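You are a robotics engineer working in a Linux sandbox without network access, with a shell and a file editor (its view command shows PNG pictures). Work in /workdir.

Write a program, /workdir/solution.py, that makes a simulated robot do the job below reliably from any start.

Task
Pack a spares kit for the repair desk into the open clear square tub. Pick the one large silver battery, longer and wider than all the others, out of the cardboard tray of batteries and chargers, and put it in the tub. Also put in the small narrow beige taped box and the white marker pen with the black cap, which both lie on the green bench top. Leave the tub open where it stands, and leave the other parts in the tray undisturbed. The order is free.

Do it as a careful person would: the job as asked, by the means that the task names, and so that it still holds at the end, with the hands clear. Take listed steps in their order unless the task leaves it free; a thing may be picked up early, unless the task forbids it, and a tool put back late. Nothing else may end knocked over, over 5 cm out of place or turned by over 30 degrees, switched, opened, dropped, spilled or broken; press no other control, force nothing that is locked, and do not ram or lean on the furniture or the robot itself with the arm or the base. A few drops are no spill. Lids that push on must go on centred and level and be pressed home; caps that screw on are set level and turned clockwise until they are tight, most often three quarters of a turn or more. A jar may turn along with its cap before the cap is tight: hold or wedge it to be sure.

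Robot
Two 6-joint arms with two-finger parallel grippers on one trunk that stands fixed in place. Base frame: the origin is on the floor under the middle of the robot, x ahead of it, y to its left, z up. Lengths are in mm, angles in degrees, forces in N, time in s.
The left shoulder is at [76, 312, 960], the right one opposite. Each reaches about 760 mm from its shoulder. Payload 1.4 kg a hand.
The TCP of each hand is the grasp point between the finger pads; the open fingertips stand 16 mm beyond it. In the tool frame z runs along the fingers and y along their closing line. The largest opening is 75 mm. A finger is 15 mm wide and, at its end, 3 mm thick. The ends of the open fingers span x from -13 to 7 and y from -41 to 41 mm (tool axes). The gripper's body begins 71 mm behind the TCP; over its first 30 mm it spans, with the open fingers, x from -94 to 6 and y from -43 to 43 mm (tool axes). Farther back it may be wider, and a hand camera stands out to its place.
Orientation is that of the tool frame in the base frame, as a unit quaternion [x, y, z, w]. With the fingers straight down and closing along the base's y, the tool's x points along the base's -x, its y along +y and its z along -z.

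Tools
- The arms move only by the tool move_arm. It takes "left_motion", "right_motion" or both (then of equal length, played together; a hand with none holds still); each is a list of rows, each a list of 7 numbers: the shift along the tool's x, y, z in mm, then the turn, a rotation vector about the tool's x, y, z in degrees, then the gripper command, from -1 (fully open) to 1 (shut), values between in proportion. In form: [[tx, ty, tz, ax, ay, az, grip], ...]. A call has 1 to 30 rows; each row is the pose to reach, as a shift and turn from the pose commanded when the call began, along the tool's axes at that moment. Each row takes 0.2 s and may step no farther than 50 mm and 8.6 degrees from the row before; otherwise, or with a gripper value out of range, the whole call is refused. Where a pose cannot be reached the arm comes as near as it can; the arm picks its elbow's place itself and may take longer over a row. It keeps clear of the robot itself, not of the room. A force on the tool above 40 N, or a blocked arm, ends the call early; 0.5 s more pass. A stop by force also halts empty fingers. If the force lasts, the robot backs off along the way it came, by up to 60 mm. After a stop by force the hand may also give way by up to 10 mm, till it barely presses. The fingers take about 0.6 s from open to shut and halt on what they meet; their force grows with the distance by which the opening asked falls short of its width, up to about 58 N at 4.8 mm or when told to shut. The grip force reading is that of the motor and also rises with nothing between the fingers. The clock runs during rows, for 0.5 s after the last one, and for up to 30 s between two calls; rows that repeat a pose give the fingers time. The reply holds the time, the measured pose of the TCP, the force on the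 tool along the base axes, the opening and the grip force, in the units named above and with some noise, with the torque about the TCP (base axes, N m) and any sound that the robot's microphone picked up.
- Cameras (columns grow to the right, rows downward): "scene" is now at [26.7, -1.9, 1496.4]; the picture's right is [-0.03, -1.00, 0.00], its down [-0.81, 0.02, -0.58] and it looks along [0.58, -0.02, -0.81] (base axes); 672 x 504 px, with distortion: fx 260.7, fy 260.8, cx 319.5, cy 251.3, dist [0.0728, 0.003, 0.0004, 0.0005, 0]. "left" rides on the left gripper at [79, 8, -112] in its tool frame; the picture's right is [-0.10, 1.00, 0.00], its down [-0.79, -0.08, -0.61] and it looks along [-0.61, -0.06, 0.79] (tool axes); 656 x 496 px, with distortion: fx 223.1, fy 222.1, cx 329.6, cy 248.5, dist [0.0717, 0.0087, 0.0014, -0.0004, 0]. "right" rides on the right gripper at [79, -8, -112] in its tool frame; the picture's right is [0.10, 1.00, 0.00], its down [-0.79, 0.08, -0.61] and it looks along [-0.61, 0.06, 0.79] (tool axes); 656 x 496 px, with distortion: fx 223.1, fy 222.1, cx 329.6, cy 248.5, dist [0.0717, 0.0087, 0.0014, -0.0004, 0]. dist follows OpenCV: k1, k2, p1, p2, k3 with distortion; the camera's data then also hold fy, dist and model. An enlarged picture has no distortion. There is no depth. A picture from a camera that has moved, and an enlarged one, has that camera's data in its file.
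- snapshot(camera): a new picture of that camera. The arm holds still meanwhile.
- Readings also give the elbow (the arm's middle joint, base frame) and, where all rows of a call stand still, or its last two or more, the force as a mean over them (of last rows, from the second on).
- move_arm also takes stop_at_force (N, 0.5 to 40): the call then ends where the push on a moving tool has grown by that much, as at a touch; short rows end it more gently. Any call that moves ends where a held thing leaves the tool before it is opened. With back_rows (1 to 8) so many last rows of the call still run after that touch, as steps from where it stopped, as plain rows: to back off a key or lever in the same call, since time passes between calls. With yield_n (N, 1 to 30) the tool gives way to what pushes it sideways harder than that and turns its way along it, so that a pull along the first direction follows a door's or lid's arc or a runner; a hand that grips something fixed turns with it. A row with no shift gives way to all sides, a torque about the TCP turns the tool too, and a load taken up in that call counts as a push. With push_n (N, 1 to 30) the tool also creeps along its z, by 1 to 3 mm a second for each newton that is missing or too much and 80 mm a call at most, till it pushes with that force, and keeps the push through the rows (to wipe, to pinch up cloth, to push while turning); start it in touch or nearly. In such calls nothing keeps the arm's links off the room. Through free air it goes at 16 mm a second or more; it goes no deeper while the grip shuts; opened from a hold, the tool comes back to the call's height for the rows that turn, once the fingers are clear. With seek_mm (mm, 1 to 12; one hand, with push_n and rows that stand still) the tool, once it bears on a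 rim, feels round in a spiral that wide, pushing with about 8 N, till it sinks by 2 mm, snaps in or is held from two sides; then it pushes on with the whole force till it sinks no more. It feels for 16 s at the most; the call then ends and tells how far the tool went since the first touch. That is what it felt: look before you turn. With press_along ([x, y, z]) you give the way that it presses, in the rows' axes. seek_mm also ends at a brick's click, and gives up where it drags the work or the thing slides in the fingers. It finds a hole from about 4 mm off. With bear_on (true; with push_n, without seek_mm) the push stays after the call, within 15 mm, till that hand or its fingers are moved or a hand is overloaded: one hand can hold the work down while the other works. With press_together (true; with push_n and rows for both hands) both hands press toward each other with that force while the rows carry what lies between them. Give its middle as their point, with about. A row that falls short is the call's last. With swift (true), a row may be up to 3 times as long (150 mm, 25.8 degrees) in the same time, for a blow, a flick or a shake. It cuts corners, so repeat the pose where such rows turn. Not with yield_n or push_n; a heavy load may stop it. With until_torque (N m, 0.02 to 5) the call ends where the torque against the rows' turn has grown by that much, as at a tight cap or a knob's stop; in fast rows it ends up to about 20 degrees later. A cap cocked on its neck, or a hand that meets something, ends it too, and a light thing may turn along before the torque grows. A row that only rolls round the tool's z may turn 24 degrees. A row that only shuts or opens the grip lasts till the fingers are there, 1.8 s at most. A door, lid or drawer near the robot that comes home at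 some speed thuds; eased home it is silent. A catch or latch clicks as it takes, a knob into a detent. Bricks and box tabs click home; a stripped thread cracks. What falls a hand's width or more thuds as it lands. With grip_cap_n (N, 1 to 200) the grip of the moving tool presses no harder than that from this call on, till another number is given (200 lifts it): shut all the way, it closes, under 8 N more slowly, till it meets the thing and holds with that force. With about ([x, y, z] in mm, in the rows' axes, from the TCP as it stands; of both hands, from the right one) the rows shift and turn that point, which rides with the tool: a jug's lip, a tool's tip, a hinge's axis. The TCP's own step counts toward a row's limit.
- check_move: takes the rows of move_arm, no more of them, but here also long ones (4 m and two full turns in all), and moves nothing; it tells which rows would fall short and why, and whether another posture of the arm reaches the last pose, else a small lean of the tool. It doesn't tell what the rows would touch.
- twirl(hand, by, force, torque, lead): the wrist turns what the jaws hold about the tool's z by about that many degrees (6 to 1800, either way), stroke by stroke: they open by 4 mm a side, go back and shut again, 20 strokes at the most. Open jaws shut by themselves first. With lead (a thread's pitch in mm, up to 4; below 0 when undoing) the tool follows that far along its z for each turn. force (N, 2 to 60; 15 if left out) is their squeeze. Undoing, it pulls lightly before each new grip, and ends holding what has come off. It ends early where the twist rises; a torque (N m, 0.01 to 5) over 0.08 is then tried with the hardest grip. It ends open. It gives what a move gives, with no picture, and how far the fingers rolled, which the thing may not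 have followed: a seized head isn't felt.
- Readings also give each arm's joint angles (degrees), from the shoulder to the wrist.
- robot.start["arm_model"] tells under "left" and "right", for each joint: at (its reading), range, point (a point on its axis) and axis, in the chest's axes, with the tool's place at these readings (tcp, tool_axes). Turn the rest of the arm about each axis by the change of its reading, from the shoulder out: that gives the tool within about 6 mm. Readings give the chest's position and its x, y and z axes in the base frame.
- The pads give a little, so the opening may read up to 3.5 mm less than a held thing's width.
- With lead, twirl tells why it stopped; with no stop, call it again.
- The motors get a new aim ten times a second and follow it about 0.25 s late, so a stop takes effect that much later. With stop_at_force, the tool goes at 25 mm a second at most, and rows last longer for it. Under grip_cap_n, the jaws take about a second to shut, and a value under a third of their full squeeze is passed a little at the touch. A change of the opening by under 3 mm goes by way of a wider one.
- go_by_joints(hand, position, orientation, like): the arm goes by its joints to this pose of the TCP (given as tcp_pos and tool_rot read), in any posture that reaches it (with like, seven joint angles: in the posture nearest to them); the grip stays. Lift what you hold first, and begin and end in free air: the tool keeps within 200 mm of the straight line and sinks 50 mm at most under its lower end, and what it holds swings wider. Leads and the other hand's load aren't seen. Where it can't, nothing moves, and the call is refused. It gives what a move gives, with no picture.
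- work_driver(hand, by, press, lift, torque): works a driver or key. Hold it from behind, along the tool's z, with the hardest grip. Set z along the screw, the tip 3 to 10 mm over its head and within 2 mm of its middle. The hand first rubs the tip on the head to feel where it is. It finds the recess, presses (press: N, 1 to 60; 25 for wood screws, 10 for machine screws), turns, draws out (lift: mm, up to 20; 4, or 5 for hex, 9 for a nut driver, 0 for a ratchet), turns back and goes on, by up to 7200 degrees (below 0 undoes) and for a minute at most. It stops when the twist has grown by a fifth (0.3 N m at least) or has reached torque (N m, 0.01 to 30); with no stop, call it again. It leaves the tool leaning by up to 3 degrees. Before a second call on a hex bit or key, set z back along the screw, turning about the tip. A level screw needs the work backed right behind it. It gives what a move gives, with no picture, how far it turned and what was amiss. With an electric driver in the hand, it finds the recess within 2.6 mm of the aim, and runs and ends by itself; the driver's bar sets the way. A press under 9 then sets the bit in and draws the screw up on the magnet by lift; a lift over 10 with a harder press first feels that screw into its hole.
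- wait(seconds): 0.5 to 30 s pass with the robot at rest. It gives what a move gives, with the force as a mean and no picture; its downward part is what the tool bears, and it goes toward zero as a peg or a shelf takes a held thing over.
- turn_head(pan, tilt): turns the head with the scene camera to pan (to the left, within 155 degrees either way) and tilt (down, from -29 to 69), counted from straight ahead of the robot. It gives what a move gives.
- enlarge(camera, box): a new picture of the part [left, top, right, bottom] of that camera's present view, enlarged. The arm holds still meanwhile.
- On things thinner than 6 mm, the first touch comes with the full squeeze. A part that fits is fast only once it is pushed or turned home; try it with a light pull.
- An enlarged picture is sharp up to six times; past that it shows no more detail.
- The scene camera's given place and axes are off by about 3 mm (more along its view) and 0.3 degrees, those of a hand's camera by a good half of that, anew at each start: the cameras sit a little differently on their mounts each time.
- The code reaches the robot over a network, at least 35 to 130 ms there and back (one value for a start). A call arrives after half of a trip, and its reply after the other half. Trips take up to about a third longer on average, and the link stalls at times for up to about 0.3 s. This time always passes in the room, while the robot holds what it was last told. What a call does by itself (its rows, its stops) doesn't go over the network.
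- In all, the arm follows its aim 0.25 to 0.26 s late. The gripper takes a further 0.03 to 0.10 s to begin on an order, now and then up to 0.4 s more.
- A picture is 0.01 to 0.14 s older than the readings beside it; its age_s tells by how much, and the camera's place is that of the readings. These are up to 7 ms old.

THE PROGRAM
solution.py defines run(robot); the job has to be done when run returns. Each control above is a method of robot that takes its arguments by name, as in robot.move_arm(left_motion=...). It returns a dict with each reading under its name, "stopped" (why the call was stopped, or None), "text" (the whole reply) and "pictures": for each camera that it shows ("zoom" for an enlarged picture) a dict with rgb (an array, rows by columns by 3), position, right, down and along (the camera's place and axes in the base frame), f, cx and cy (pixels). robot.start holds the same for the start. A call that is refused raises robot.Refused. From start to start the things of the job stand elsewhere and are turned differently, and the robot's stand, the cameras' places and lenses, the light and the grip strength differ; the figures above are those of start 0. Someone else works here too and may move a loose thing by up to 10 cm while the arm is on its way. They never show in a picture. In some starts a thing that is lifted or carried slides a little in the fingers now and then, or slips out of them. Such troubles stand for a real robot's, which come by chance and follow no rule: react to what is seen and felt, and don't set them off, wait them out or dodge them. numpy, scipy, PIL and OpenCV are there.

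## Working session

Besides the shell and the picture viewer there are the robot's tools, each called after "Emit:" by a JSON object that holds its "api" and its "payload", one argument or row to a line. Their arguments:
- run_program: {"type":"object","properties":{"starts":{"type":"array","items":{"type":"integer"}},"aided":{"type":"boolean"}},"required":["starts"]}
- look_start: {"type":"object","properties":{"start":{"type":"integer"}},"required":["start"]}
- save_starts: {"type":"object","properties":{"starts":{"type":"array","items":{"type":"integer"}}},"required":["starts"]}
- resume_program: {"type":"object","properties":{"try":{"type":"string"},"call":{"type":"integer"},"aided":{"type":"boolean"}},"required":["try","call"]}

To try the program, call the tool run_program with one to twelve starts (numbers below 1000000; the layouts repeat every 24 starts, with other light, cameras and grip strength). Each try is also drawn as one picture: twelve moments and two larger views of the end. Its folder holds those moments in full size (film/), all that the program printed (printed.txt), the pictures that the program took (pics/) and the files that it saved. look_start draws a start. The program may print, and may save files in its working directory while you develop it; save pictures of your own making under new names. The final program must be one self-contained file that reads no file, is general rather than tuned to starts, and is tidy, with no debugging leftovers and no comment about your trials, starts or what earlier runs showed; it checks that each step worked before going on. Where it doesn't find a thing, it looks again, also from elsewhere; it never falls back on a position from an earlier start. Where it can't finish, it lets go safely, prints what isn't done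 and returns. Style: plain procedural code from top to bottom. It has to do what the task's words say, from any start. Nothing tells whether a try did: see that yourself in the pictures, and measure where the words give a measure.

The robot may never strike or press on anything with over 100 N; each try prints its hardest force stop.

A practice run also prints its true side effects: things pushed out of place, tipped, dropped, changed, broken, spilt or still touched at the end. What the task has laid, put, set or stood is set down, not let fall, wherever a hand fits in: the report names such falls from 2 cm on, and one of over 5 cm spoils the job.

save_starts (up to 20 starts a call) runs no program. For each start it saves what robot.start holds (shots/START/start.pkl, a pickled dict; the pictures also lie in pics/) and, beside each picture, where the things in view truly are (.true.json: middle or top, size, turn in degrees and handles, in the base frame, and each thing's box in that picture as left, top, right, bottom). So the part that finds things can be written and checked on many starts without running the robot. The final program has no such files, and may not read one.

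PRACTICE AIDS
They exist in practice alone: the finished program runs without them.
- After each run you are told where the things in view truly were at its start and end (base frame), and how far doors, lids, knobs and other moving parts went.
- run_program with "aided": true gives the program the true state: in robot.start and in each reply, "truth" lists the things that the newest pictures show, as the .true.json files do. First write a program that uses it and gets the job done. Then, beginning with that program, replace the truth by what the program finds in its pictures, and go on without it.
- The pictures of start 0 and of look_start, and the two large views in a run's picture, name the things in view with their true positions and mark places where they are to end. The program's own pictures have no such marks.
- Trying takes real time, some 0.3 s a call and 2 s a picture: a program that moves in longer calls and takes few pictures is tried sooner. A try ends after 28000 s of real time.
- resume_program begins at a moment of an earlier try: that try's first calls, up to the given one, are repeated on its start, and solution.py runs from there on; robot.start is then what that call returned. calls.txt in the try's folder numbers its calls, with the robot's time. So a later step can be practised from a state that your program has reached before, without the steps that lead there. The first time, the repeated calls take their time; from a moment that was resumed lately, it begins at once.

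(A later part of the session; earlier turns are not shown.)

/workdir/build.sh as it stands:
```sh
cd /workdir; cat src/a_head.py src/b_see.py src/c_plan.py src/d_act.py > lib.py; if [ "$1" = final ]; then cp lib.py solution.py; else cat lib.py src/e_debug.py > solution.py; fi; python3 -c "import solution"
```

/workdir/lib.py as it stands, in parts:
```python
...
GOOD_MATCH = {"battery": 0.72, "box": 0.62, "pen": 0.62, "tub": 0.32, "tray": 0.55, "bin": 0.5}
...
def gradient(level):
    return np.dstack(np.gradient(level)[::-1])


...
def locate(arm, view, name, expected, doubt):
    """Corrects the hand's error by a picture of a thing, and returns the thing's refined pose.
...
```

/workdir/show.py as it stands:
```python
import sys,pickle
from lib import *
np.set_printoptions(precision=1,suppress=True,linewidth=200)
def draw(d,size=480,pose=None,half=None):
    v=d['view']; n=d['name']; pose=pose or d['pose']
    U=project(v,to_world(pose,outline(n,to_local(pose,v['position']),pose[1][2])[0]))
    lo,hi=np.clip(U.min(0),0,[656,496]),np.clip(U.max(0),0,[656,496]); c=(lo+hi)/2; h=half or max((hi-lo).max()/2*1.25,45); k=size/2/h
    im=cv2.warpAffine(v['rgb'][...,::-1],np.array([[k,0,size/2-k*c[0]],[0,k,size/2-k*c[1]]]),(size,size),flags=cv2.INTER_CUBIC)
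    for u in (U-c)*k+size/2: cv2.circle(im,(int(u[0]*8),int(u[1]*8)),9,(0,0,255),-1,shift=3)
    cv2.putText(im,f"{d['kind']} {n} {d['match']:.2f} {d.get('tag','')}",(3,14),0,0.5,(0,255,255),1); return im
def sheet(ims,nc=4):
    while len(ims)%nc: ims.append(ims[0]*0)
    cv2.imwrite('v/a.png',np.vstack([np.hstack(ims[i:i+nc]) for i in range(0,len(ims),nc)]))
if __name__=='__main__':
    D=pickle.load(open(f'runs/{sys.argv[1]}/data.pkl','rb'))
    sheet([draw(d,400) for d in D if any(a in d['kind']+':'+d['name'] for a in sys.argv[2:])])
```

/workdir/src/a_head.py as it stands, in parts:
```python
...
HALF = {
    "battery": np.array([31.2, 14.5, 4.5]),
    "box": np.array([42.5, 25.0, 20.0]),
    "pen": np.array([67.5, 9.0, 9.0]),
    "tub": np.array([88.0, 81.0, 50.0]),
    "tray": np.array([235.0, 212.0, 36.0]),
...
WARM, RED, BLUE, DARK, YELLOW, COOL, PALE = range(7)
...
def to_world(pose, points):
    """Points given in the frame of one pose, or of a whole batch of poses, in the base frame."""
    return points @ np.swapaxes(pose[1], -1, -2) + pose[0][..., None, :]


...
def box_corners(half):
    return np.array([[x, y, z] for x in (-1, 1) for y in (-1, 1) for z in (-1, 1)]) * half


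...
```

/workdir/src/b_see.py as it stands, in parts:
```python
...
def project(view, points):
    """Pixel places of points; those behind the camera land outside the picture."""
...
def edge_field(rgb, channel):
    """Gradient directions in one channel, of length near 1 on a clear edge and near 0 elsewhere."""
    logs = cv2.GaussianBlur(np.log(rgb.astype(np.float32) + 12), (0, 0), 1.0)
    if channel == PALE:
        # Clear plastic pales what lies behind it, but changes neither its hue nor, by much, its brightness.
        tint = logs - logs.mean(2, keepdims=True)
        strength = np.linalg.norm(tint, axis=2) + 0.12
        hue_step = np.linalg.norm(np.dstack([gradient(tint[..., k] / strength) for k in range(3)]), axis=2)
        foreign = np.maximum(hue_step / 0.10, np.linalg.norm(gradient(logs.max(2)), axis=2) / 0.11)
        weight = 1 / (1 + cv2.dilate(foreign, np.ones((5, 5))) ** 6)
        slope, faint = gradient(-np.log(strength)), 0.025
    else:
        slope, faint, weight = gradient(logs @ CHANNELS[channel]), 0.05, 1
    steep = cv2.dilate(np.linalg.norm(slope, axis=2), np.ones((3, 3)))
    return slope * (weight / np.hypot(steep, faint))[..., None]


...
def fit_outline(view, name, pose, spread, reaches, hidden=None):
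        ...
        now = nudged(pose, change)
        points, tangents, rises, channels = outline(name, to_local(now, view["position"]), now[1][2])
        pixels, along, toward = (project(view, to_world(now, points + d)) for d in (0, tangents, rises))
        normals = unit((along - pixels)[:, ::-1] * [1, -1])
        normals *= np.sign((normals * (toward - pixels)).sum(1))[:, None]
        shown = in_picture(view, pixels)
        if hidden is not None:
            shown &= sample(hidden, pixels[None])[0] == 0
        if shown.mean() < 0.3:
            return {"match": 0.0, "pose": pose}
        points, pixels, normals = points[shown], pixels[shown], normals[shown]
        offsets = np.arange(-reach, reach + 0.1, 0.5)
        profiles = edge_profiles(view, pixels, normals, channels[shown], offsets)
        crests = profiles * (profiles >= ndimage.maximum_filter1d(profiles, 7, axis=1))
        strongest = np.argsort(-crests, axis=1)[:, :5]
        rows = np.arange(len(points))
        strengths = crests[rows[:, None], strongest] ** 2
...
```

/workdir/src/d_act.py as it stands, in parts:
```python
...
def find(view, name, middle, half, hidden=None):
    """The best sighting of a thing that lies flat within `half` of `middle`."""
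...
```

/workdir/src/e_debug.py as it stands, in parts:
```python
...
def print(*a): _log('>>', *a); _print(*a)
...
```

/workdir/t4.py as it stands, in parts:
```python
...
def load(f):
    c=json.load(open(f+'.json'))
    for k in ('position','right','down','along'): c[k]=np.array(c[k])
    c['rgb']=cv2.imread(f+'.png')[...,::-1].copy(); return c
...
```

View /workdir/runs/011_start8/film.png

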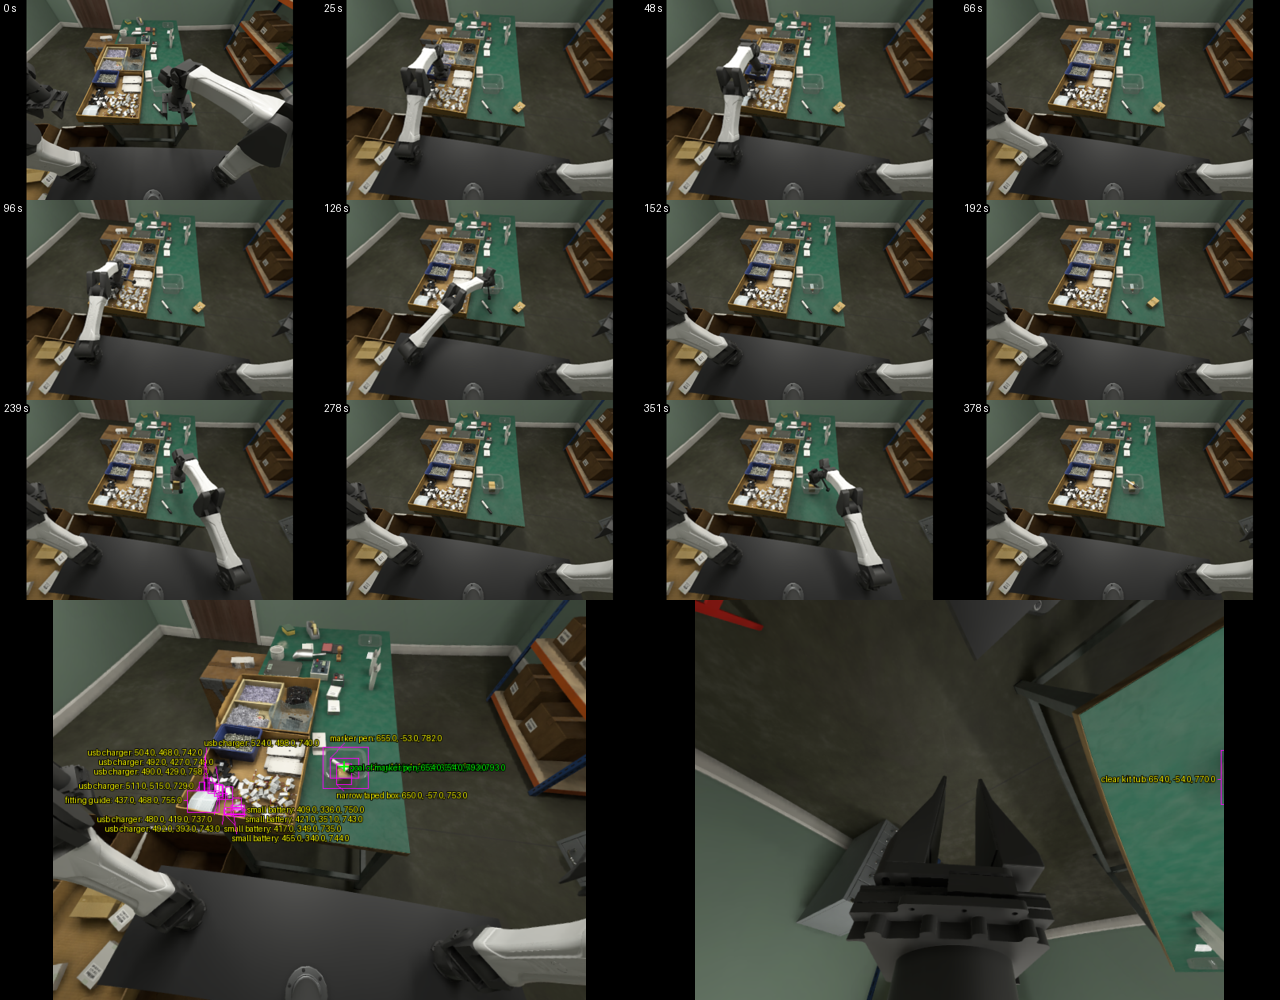

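```bash
cd /workdir; cat > rel.py <<'E'
import sys,re,numpy as np
for r in sys.argv[1:]:
    T={};out=[];L=open(f'runs/{r}/log.txt').read().split('\n');cur='';prev={}
    for l in L:
        l=re.sub(r' +',' ',l)
        if l.startswith('PLAN'): cur=l.split()[1]; out.append('\n  '+' '.join(l.split()[1:5]))
        m=re.match(r' truth (\d+) (.*) \[(.*)\]',l)
        if m:
            n=m[2].split()[-1]; prev[n]=T.get(n); T[n]=(int(m[1]),np.array(m[3].split(),float))
            if n=='tub' and prev[n]: out.append(f'TUB{(T[n][1]-prev[n][1]).astype(int).tolist()}')
        m=re.match(r' locate (\w+) (\S+) cost (\S+)',l)
        if m: out.append(f'{m[1][0]}{m[2][1:]}/{float(m[3]):.0f}')
        m=re.match(r' inhand (\w+) (\S+)',l)
        if m: out.append(f'h{m[2][1:]}')
        m=re.match(r' #(\d+) mv .* miss \[(.*?)\]',l)
        if m: miss=np.array(m[2].split(),float).round().astype(int).tolist()
        m=re.match(r' #(\d+) open (\S+) -> (\S+)',l)
        if m and float(m[2])==0: out.append(f'miss{miss} w{m[3]}')
        if m and float(m[2])>0:
            out.append(f'miss{miss}')
            if cur in T and T[cur][0]==int(m[1]): out.append(f'DROP {prev[cur][1][2]:.0f}/{prev[cur][1][4]:.0f}>{T[cur][1][2]:.0f}/{T[cur][1][4]:.0f}')
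        if l.startswith('>>'): out.append('<'+l[3:43]+'>')
    print(r,' '.join(out).replace(', ',','))
E
python3 rel.py $(ls runs | grep 011_); cat > t14.py <<'E'
from show import *
ims=[]
for r in sys.argv[1:]:
    for d in pickle.load(open(f'runs/{r}/data.pkl','rb')):
        if d['kind']=='locate' and d['name']=='tub' and d['match']<0.42: d['tag']=r; ims.append((d['match'],draw(d,500)))
print(len(ims)); sheet([i for m,i in sorted(ims,key=lambda a:a[0])[:6]],3)
E
python3 t14.py $(ls runs | grep 011_)
```

```text
011_start17 
  battery left -1 12 b.91/3 b.93/1 b.90/0 miss[-4,1,-1] w28.7 h.86 h.79 t.59/1 h.80 t.37/1 miss[0,-2,1] DROP 779/48>728/0 
  box right -1 -9 b.87/1 b.85/0 b.85/0 miss[-4,0,-3] w48.7 h.61 h.83 t.52/2 h.54 t.51/5 miss[3,2,8] DROP 761/20>753/0 
  pen left 1 12 p.85/1 p.86/0 p.83/1 miss[-3,2,0] w15.9 h.76 h.71 t.54/1 h.74 t.67/2 miss[1,-2,6] DROP 787/66>761/59
011_start2 
  battery left -1 -4 b.91/2 b.90/0 b.87/0 miss[-1,0,0] w28.8 h.84 h.78 t.47/1 h.76 t.35/2 miss[-1,-2,3] DROP 761/43>728/0 
  box left 1 -10 b.86/2 b.77/0 b.76/0 miss[-2,1,-2] w48.3 h.64 h.77 t.44/3 h.78 t.26/-1 <the left hand's camera does not show the> h.79 t.61/1 h.79 t.28/2 miss[2,-1,4] DROP 755/3>753/0 
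  pen right 1 18 p.90/1 p.80/1 p.69/1 miss[1,0,6] w15.6 h.55 h.67 t.57/1 h.63 t.43/2 miss[4,1,11] DROP 783/39>781/58
011_start3 
  battery left 1 -7 b.87/3 b.86/0 b.86/0 miss[-4,0,2] w28.6 h.72 h.70 t.37/1 h.75 t.39/2 miss[-1,-1,-1] DROP 737/15>728/0 
  box left 1 -9 b.90/1 b.86/0 b.86/0 miss[0,-1,0] w48.6 h.57 h.67 t.34/0 h.72 t.44/2 miss[1,0,2] DROP 754/2>753/0 
  pen right 1 16 p.90/1 p.82/1 p.70/0 miss[-1,-2,2] w15.4 h.60 h.76 t.30/1 h.73 t.35/0 miss[-1,-1,-2] DROP 782/12>782/18
011_start4 
  battery left -1 -29 b.91/0 b.88/0 b.90/0 miss[-1,1,2] w28.5 h.82 h.75 t.49/0 h.84 t.48/0 miss[-2,1,0] DROP 730/4>728/0 
  box right 1 -19 b.80/2 b.80/0 b.80/0 miss[-2,0,-1] w48.3 h.68 h.71 t.37/0 h.68 t.42/0 miss[-2,-1,4] DROP 754/6>753/0 
  pen right -1 10 p.85/0 p.81/0 p.80/0 miss[-2,-3,1] w15.8 h.85 h.67 t.30/0 h.62 t.31/1 miss[-1,0,2] DROP 782/3>781/18
011_start5 
  battery left -1 -23 b.90/1 b.90/0 b.86/1 miss[-3,0,0] w28.7 h.87 h.79 t.61/1 h.88 t.58/1 miss[0,1,1] DROP 734/12>728/0 
  box right -1 -19 b.85/1 b.85/0 b.86/0 miss[-1,0,-1] w48.2 h.85 h.68 t.66/2 h.69 t.66/0 miss[-4,-3,-2] DROP 751/7>751/9 
  pen right -1 6 p.87/1 p.81/0 p.79/0 miss[-2,-2,0] w15.8 h.80 h.67 t.46/1 h.71 t.41/1 miss[4,0,8] DROP 782/1>782/18
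011_start8 
  battery left -1 4 b.89/1 b.91/1 b.91/0 miss[-2,0,-1] w28.7 h.92 <stopped in row 17 (left hand): the held > <the battery is not between the fingers> miss[-2,0,-1] 
  battery left 1 -6 b.87/1 b.86/0 b.86/0 miss[-1,-1,0] w28.4 h.73 h.63 t.66/1 h.79 t.53/2 miss[4,0,2] DROP 745/31>728/0 
  box right 1 -14 b.78/1 b.87/87 <the box has moved> 
  box right 1 -15 b.87/0 b.82/1 b.80/0 miss[-2,-1,-2] w48.1 h.66 h.73 t.59/0 h.65 t.58/1 miss[-1,-1,1] DROP 753/2>753/0 
  pen right 1 14 p.87/0 p.80/0 p.70/0 miss[1,2,2] w15.7 h.57 h.67 t.53/1 h.64 t.48/1 miss[-1,1,3]
13
```

View /workdir/v/a.png

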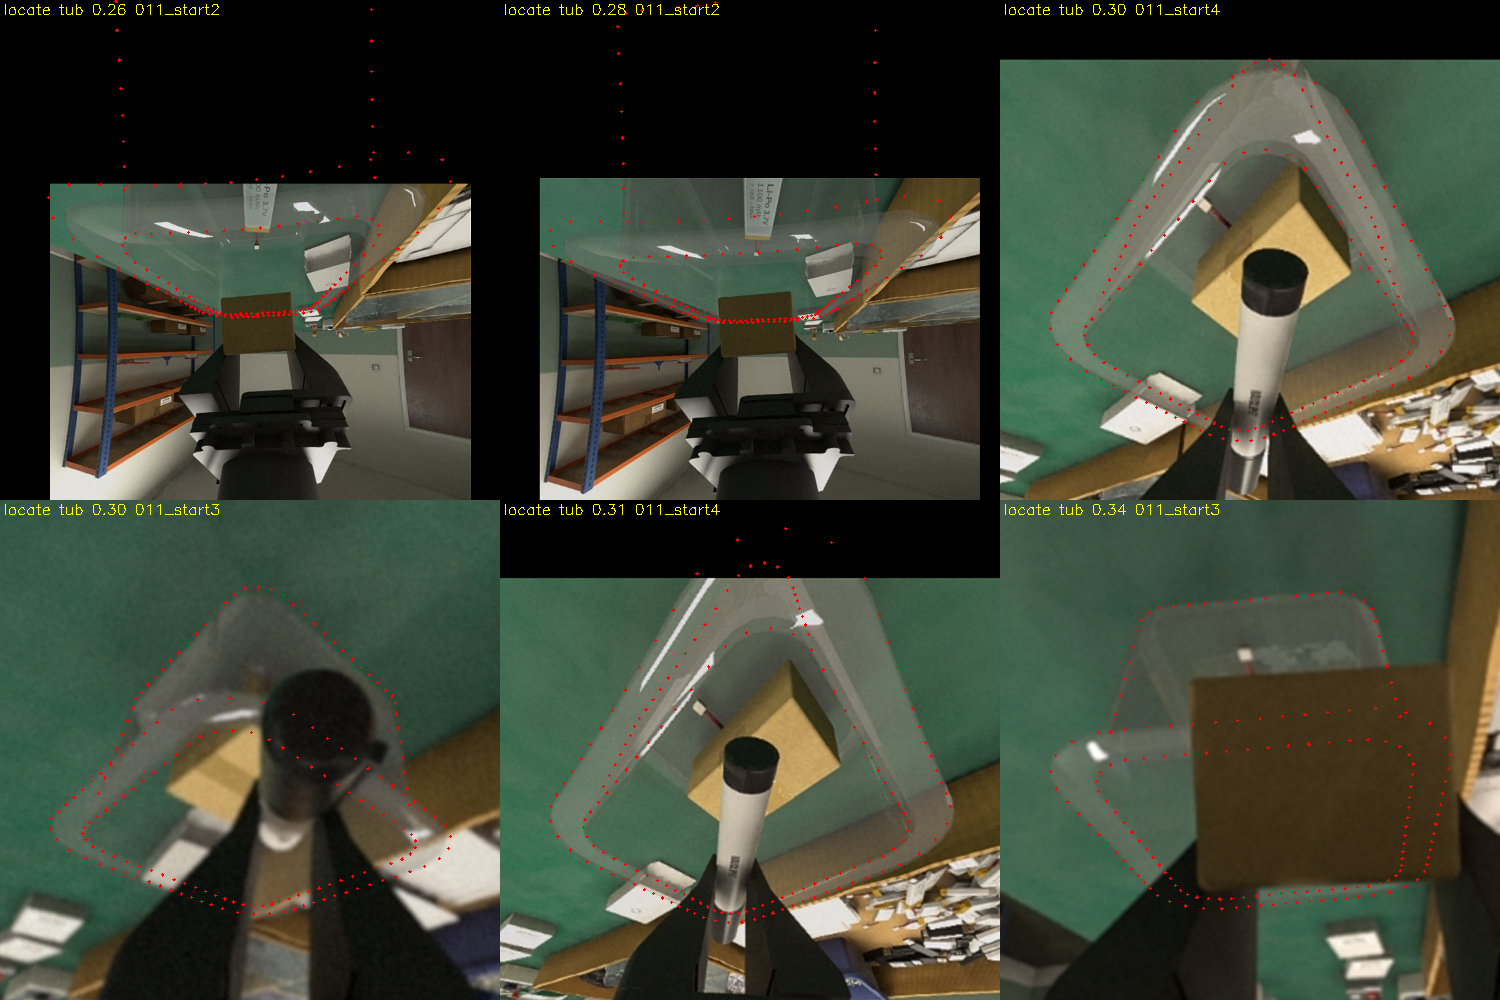

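```bash
cd /workdir; cat > ends.py <<'E'
from show import *
ims=[]
for r in sys.argv[1:]:
    D=[d for d in pickle.load(open(f'runs/{r}/data.pkl','rb')) if d['kind']=='find']
    T=[d for d in D if d['name']=='tub']
    for d in T[-3:]: d['tag']=r; ims.append(draw(d,300))
sheet(ims,6)
E
python3 ends.py $(ls runs | grep 011_); for r in runs/011_*; do echo $r $(grep " find " $r/log.txt | awk '{printf "%s%s ", ($2=="tray"?"| ":"") substr($2,1,2), substr($3,2)}'); done
```

```text
runs/011_start17 | tr.82 bi.73 ba.78 tu.41 bo.84 pe.72 | tr.82 bi.72 ba.57 tu.40 bo.84 pe.70 ba.83 | tr.83 bi.72 ba.56 tu.38 bo.64 pe.71 ba.63 | tr.83 bi.72 ba.56 tu.38 bo.57 pe.54 ba.61
runs/011_start2 | tr.82 bi.84 ba.85 tu.51 bo.80 pe.80 | tr.82 bi.83 ba.55 tu.49 bo.80 pe.79 ba.82 | tr.76 bi.75 ba.47 tu.48 bo.35 pe.79 ba.82 | tr.82 bi.83 ba.56 tu.47 bo.63 pe.79 ba.63 | tr.82 bi.83 ba.54 tu.47 bo.55 pe.60 ba.63
runs/011_start3 | tr.80 bi.82 ba.80 tu.45 bo.84 pe.68 | tr.80 bi.82 ba.51 tu.44 bo.84 pe.71 ba.85 | tr.81 bi.82 ba.52 tu.42 bo.65 pe.72 ba.61 | tr.81 bi.81 ba.51 tu.42 bo.55 pe.58 ba.60
runs/011_start4 | tr.83 bi.82 ba.79 tu.51 bo.78 pe.75 | tr.83 bi.82 ba.61 tu.49 bo.78 pe.74 ba.91 | tr.83 bi.82 ba.60 tu.48 bo.61 pe.75 ba.60 | tr.83 bi.82 ba.49 tu.46 bo.49 pe.56 ba.69
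runs/011_start5 | tr.81 bi.80 ba.83 tu.53 bo.81 pe.79 | tr.81 bi.80 ba.52 tu.52 bo.81 pe.79 ba.90 | tr.81 bi.79 ba.51 tu.49 bo.55 pe.79 ba.63 | tr.81 bi.79 ba.51 tu.49 bo.44 pe.57 ba.65
runs/011_start8 | tr.83 bi.83 ba.83 tu.52 bo.79 pe.71 | tr.83 bi.84 ba.84 tu.52 bo.79 pe.71 | tr.83 bi.84 ba.51 tu.51 bo.79 pe.71 ba.83 | tr.83 bi.83 ba.51 tu.51 bo.85 pe.71 ba.84 | tr.83 bi.83 ba.51 tu.50 bo.66 pe.71 ba.66 | tr.83 bi.83 ba.50 tu.50 bo.51 pe.58 ba.65
```

View /workdir/v/a.png

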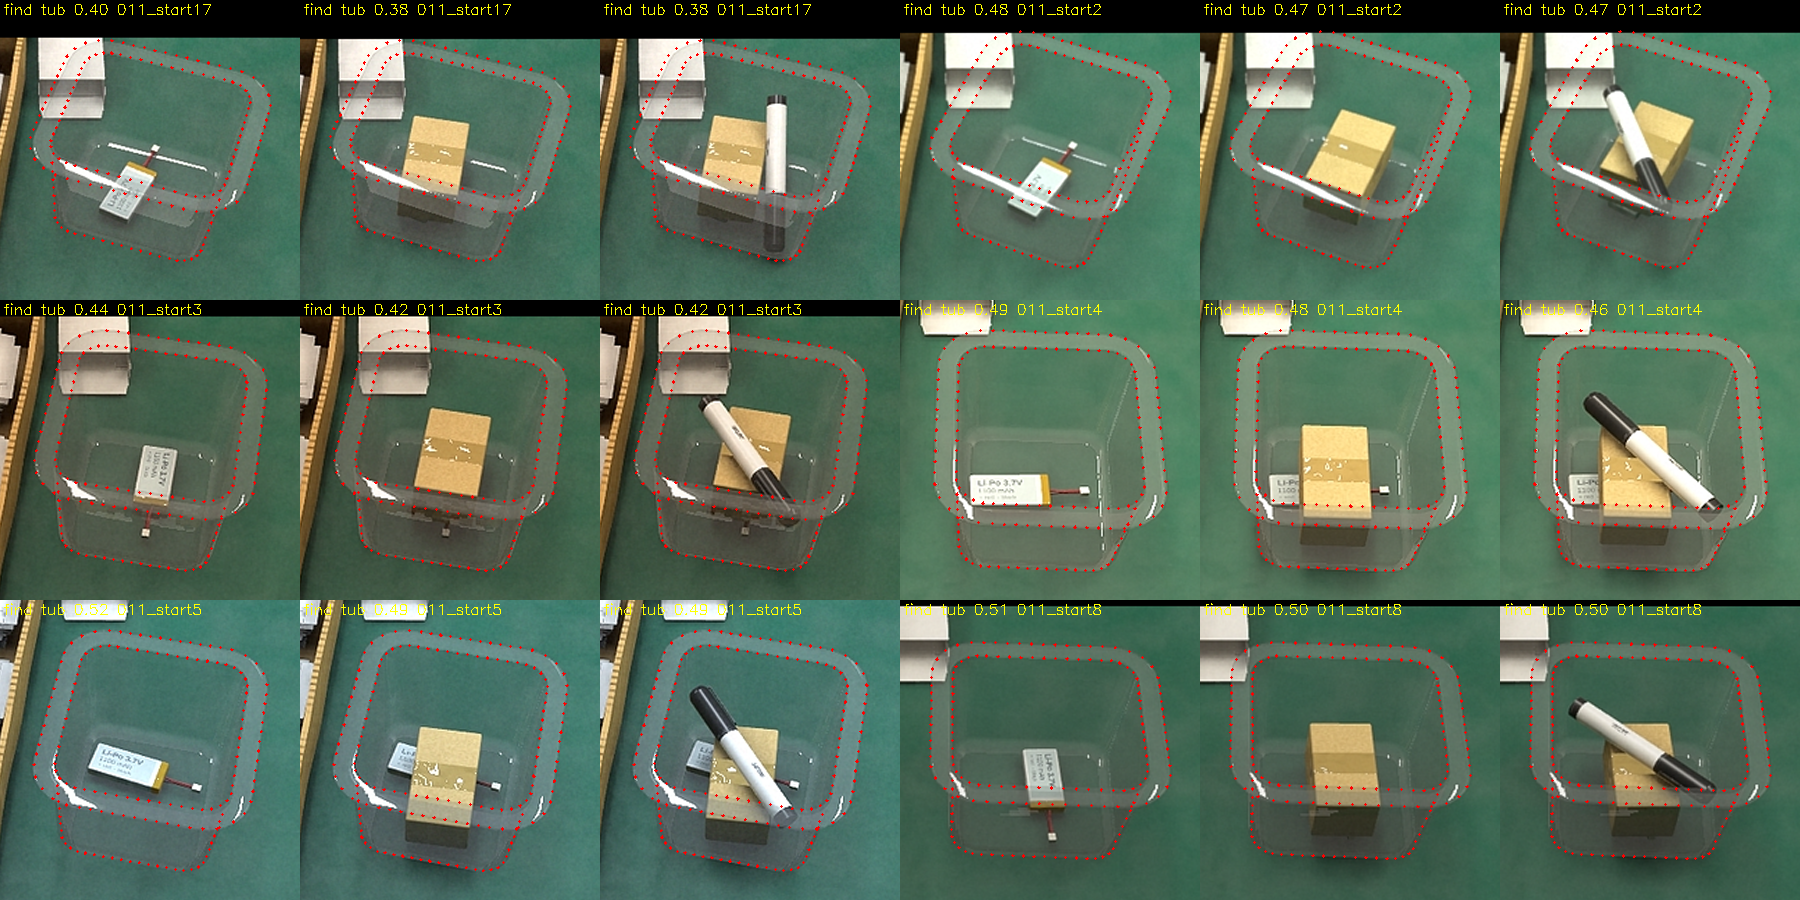

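```bash
cd /workdir; nproc; cat > t15.py <<'E'
import os; os.environ['OMP_NUM_THREADS']='1'; os.environ['OPENBLAS_NUM_THREADS']='1'
import lib,glob
from show import *
from multiprocessing import Pool
cv2.setNumThreads(1)
def ef(faint,blur):
    def edge_field(rgb, channel):
        logs = cv2.GaussianBlur(np.log(rgb.astype(np.float32) + 12), (0, 0), blur)
        tint = logs - logs.mean(2, keepdims=True)
        strength = np.linalg.norm(tint, axis=2) + 0.12
        hue_step = np.linalg.norm(np.dstack([gradient(tint[..., k] / strength) for k in range(3)]), axis=2)
        foreign = np.maximum(hue_step / 0.10, np.linalg.norm(gradient(logs.max(2)), axis=2) / 0.11)
        weight = 1 / (1 + cv2.dilate(foreign, np.ones((5, 5))) ** 6)
        slope = gradient(-np.log(strength))
        steep = cv2.dilate(np.linalg.norm(slope, axis=2), np.ones((3, 3)))
        return slope * (weight / np.hypot(steep, faint))[..., None]
    return edge_field
D=[d for r in sorted(glob.glob('runs/011_*')) for d in pickle.load(open(r+'/data.pkl','rb')) if d['kind'] in('locate','extra') and d['name']=='tub']
S={}
f0=lib.fit_outline
def f1(*a,**k): r=f0(*a,**k); S['m']=r['match']; return r
lib.fit_outline=f1
l0=lib.least_squares
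def l1(*a,**k): r=l0(*a,**k); S['c']=r.cost; return r
lib.least_squares=l1
lib.GOOD_MATCH['tub']=0.05
def job(a):
    i,cfg=a; d=D[i]; lib.edge_field=ef(*cfg); v={**d['raw'],'fields':{}}; out=[]; rng=np.random.default_rng(i)
    for dist in (0,40,70,100):
        an=rng.uniform(0,6.28); e=(d['start'][0]+dist*np.array([np.cos(an),np.sin(an),0]),d['start'][1]); arm=dict(d['arm']); S['c']=99
        try: lib.locate(arm,v,'tub',e,d.get('args',[0.4])[0])
        except Trouble: pass
        out.append((S['m'],S['c'],np.linalg.norm((arm['error']-d['arm']['error'])[:3])))
    return out
if __name__=='__main__':
    np.set_printoptions(precision=2)
    db=np.array([d.get('args',[0.4])[0] for d in D])
    for cfg in ((0.025,1.0),(0.012,1.0),(0.012,1.5)):
        with Pool(4) as p: R=np.array(p.map(job,[(i,cfg) for i in range(len(D))]))
        print(cfg)
        for k in (1,0.5,0.4):
            r=R[db==k]; f=r[:,1:].reshape(-1,3); ok=f[:,1]<14
            print(' doubt',k,'true min',np.sort(r[:,0,0])[:5],'cost max',np.sort(r[:,0,1])[-3:],'shift',np.sort(r[:,0,2])[-3:],'false max',np.sort(f[ok,0])[-6:],ok.sum(),len(ok))
E
time python3 t15.py
```

```text
2
(0.025, 1.0)
 doubt 1 true min [0.3  0.3  0.34 0.37 0.37] cost max [1.52 2.31 3.13] shift [10.18 12.93 14.57] false max [0.46 0.53 0.53 0.61 0.66 0.67] 46 57
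 doubt 0.5 true min [0.26 0.28 0.31 0.35 0.35] cost max [2.16 2.42 4.97] shift [5.51 5.77 8.32] false max [0.27 0.28 0.28 0.3  0.32 0.32] 57 57
 doubt 0.4 true min [0.15 0.16 0.21 0.22 0.22] cost max [1.83 2.15 3.22] shift [3.98 4.3  5.53] false max [0.3  0.3  0.31 0.34 0.36 0.36] 124 162
(0.012, 1.0)
 doubt 1 true min [0.31 0.35 0.37 0.4  0.41] cost max [1.44 2.28 3.1 ] shift [ 9.94 12.79 14.55] false max [0.47 0.48 0.55 0.55 0.63 0.7 ] 49 57
 doubt 0.5 true min [0.26 0.31 0.34 0.37 0.39] cost max [2.29 3.4  5.08] shift [5.33 7.19 8.38] false max [0.31 0.33 0.34 0.35 0.36 0.36] 57 57
 doubt 0.4 true min [0.15 0.18 0.24 0.25 0.26] cost max [1.95 2.15 3.16] shift [4.09 4.11 5.35] false max [0.35 0.35 0.35 0.36 0.38 0.4 ] 124 162
(0.012, 1.5)
 doubt 1 true min [0.39 0.43 0.5  0.5  0.51] cost max [1.54 2.28 3.24] shift [10.28 12.84 14.77] false max [0.54 0.59 0.61 0.61 0.68 0.75] 45 57
 doubt 0.5 true min [0.33 0.42 0.43 0.44 0.44] cost max [2.19 4.05 5.01] shift [5.34 6.76 8.36] false max [0.34 0.35 0.38 0.38 0.4  0.4 ] 57 57
 doubt 0.4 true min [0.22 0.26 0.26 0.27 0.27] cost max [2.29 2.32 2.56] shift [4.07 4.28 4.44] false max [0.38 0.38 0.4  0.4  0.41 0.43] 124 162
real	0m49.769s
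user	1m36.844s
sys	0m0.590s
```

```bash
cd /workdir; python3 - <<'E'
s=open('t15.py').read()
s=s.replace("def ef(faint,blur):","def ef(faint,blur,k):").replace("hue_step / 0.10","hue_step / 0.10/k").replace("axis=2) / 0.11","axis=2) / 0.11/k")
s=s.replace("((0.025,1.0),(0.012,1.0),(0.012,1.5))","((0.012,1.5,1),(0.02,1.5,1),(0.012,2.0,1),(0.012,2.0,0.6),(0.02,2.0,0.8),(0.01,2.6,0.6))").replace("in('locate','extra')","in('locate',)").replace("(1,0.5,0.4)","(1,0.5)").replace("(0,40,70,100)","(0,60,80,100)").replace('Pool(4)','Pool(2)')
s=s.replace("ok.sum(),len(ok))","ok.sum(),len(ok),'med',np.median(r[:,0,0]).round(2),np.median(f[:,0]).round(2))")
open('t15.py','w').write(s)
E
time python3 t15.py
```

```text
(0.012, 1.5, 1)
 doubt 1 true min [0.39 0.43 0.5  0.5  0.51] cost max [1.54 2.28 3.24] shift [10.28 12.84 14.77] false max [0.32 0.32 0.33 0.38 0.38 0.58] 46 57 med 0.61 0.21
 doubt 0.5 true min [0.33 0.42 0.43 0.44 0.44] cost max [2.19 4.05 5.01] shift [5.34 6.76 8.36] false max [0.27 0.3  0.3  0.31 0.35 0.44] 54 57 med 0.53 0.19
(0.02, 1.5, 1)
 doubt 1 true min [0.   0.38 0.41 0.47 0.48] cost max [ 1.59  2.27 99.  ] shift [ 9.01 10.53 12.82] false max [0.27 0.27 0.3  0.33 0.33 0.56] 46 57 med 0.58 0.18
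 doubt 0.5 true min [0.3  0.33 0.41 0.41 0.42] cost max [2.23 2.52 5.  ] shift [5.26 5.83 8.36] false max [0.26 0.26 0.26 0.27 0.32 0.41] 54 57 med 0.51 0.16
(0.012, 2.0, 1)
 doubt 1 true min [0.   0.49 0.56 0.56 0.59] cost max [ 1.82  2.27 99.  ] shift [ 9.64 11.22 12.87] false max [0.33 0.33 0.34 0.38 0.4  0.59] 45 57 med 0.67 0.22
 doubt 0.5 true min [0.35 0.41 0.47 0.47 0.48] cost max [2.69 2.95 5.67] shift [6.04 6.86 8.61] false max [0.31 0.31 0.33 0.33 0.39 0.49] 54 57 med 0.59 0.2
(0.012, 2.0, 0.6)
 doubt 1 true min [0.24 0.27 0.32 0.34 0.39] cost max [2.29 2.65 3.11] shift [12.83 13.62 13.69] false max [0.28 0.29 0.31 0.32 0.38 0.51] 48 57 med 0.5 0.19
 doubt 0.5 true min [0.27 0.27 0.34 0.35 0.36] cost max [2.3  2.46 5.63] shift [5.39 5.95 8.64] false max [0.27 0.28 0.29 0.33 0.35 0.41] 54 57 med 0.47 0.15
(0.02, 2.0, 0.8)
 doubt 1 true min [0.36 0.4  0.43 0.44 0.44] cost max [1.74 2.29 3.21] shift [10.99 12.93 14.56] false max [0.26 0.26 0.28 0.32 0.33 0.56] 47 57 med 0.59 0.17
 doubt 0.5 true min [0.27 0.31 0.37 0.39 0.4 ] cost max [2.3  2.86 5.87] shift [5.93 6.16 8.68] false max [0.26 0.26 0.26 0.32 0.33 0.41] 55 57 med 0.5 0.15
(0.01, 2.6, 0.6)
 doubt 1 true min [0.32 0.39 0.44 0.44 0.49] cost max [1.65 2.42 2.77] shift [10.91 13.59 13.62] false max [0.32 0.33 0.34 0.34 0.38 0.56] 47 57 med 0.57 0.21
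 doubt 0.5 true min [0.31 0.39 0.39 0.41 0.43] cost max [2.71 3.41 5.68] shift [6.2  7.15 8.48] false max [0.3  0.3  0.31 0.37 0.38 0.46] 54 57 med 0.53 0.17
real	0m58.305s
user	1m42.086s
sys	0m0.566s
```

```bash
cd /workdir; python3 - <<'E'
def sub(f,a,b):
    s=open(f).read(); assert a in s,(f,a); open(f,'w').write(s.replace(a,b))
sub('src/b_see.py','(0, 0), 1.0)\n    if channel == PALE','(0, 0), 1.8 if channel == PALE else 1.0)\n    if channel == PALE')
sub('src/b_see.py','0.025','0.012')
sub('src/b_see.py','shown.mean() < 0.3','shown.mean() < 0.2')
E
sh build.sh; cat > t16.py <<'E'
from show import *
import glob
ims=[]
for r in sorted(glob.glob('runs/011_*'))+['runs/009_start0','runs/009_start1','runs/010_start16']:
    D=[d for d in pickle.load(open(r+'/data.pkl','rb')) if d['kind']=='find']
    tray=[d for d in D if d['name']=='tray'][-1]; first={n:[d for d in D if d['name']==n][0] for n in ('tub','box','pen')}
    v=dict(first['tub']['view']); out=[]
    def paint(v,n):
        v=dict(v); im=v['rgb'].copy(); m=np.zeros(im.shape[:2],np.uint8)
        cv2.fillConvexPoly(m,cv2.convexHull(project(v,to_world(first[n]['pose'],box_corners(HALF[n]+4))).astype(np.int32)),255)
        v['rgb']=cv2.inpaint(im,m,3,cv2.INPAINT_TELEA); return v
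    for n,vv,mid in (('battery',dict(tray['view']),(550,370)),('battery',v,(560,-90)),('box',paint(v,'box'),(560,-90)),('pen',paint(v,'pen'),(560,-90)),('tub',paint(v,'tub'),(560,-90)),('box',dict(tray['view']),(550,370)),('pen',dict(tray['view']),(550,370))):
        s=find(vv,n,mid,330); out.append(f"{n} {s['match']:.2f}"); ims.append((n,s['match'],draw(dict(view=vv,name=n,pose=s['pose'],match=s['match'],kind=r[-7:]),300)))
    print(r,out)
sheet([i for n in ('battery','box','pen') for _,m,i in sorted([a for a in ims if a[0]==n],key=lambda a:-a[1])[:5]],5)
E
python3 t16.py
```

```text
runs/011_start17 ['battery 0.56', 'battery 0.64', 'box 0.33', 'pen 0.50', 'tub 0.19', 'box 0.42', 'pen 0.41']
runs/011_start2 ['battery 0.54', 'battery 0.62', 'box 0.35', 'pen 0.50', 'tub 0.19', 'box 0.40', 'pen 0.43']
runs/011_start3 ['battery 0.51', 'battery 0.60', 'box 0.37', 'pen 0.47', 'tub 0.22', 'box 0.41', 'pen 0.39']
runs/011_start4 ['battery 0.49', 'battery 0.60', 'box 0.31', 'pen 0.39', 'tub 0.21', 'box 0.40', 'pen 0.38']
runs/011_start5 ['battery 0.51', 'battery 0.65', 'box 0.37', 'pen 0.48', 'tub 0.19', 'box 0.38', 'pen 0.39']
runs/011_start8 ['battery 0.50', 'battery 0.64', 'box 0.33', 'pen 0.42', 'tub 0.20', 'box 0.41', 'pen 0.40']
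runs/009_start0 ['battery 0.53', 'battery 0.64', 'box 0.34', 'pen 0.41', 'tub 0.18', 'box 0.41', 'pen 0.40']
runs/009_start1 ['battery 0.63', 'battery 0.61', 'box 0.34', 'pen 0.54', 'tub 0.18', 'box 0.43', 'pen 0.52']
runs/010_start16 ['battery 0.58', 'battery 0.64', 'box 0.35', 'pen 0.43', 'tub 0.20', 'box 0.40', 'pen 0.41']
```

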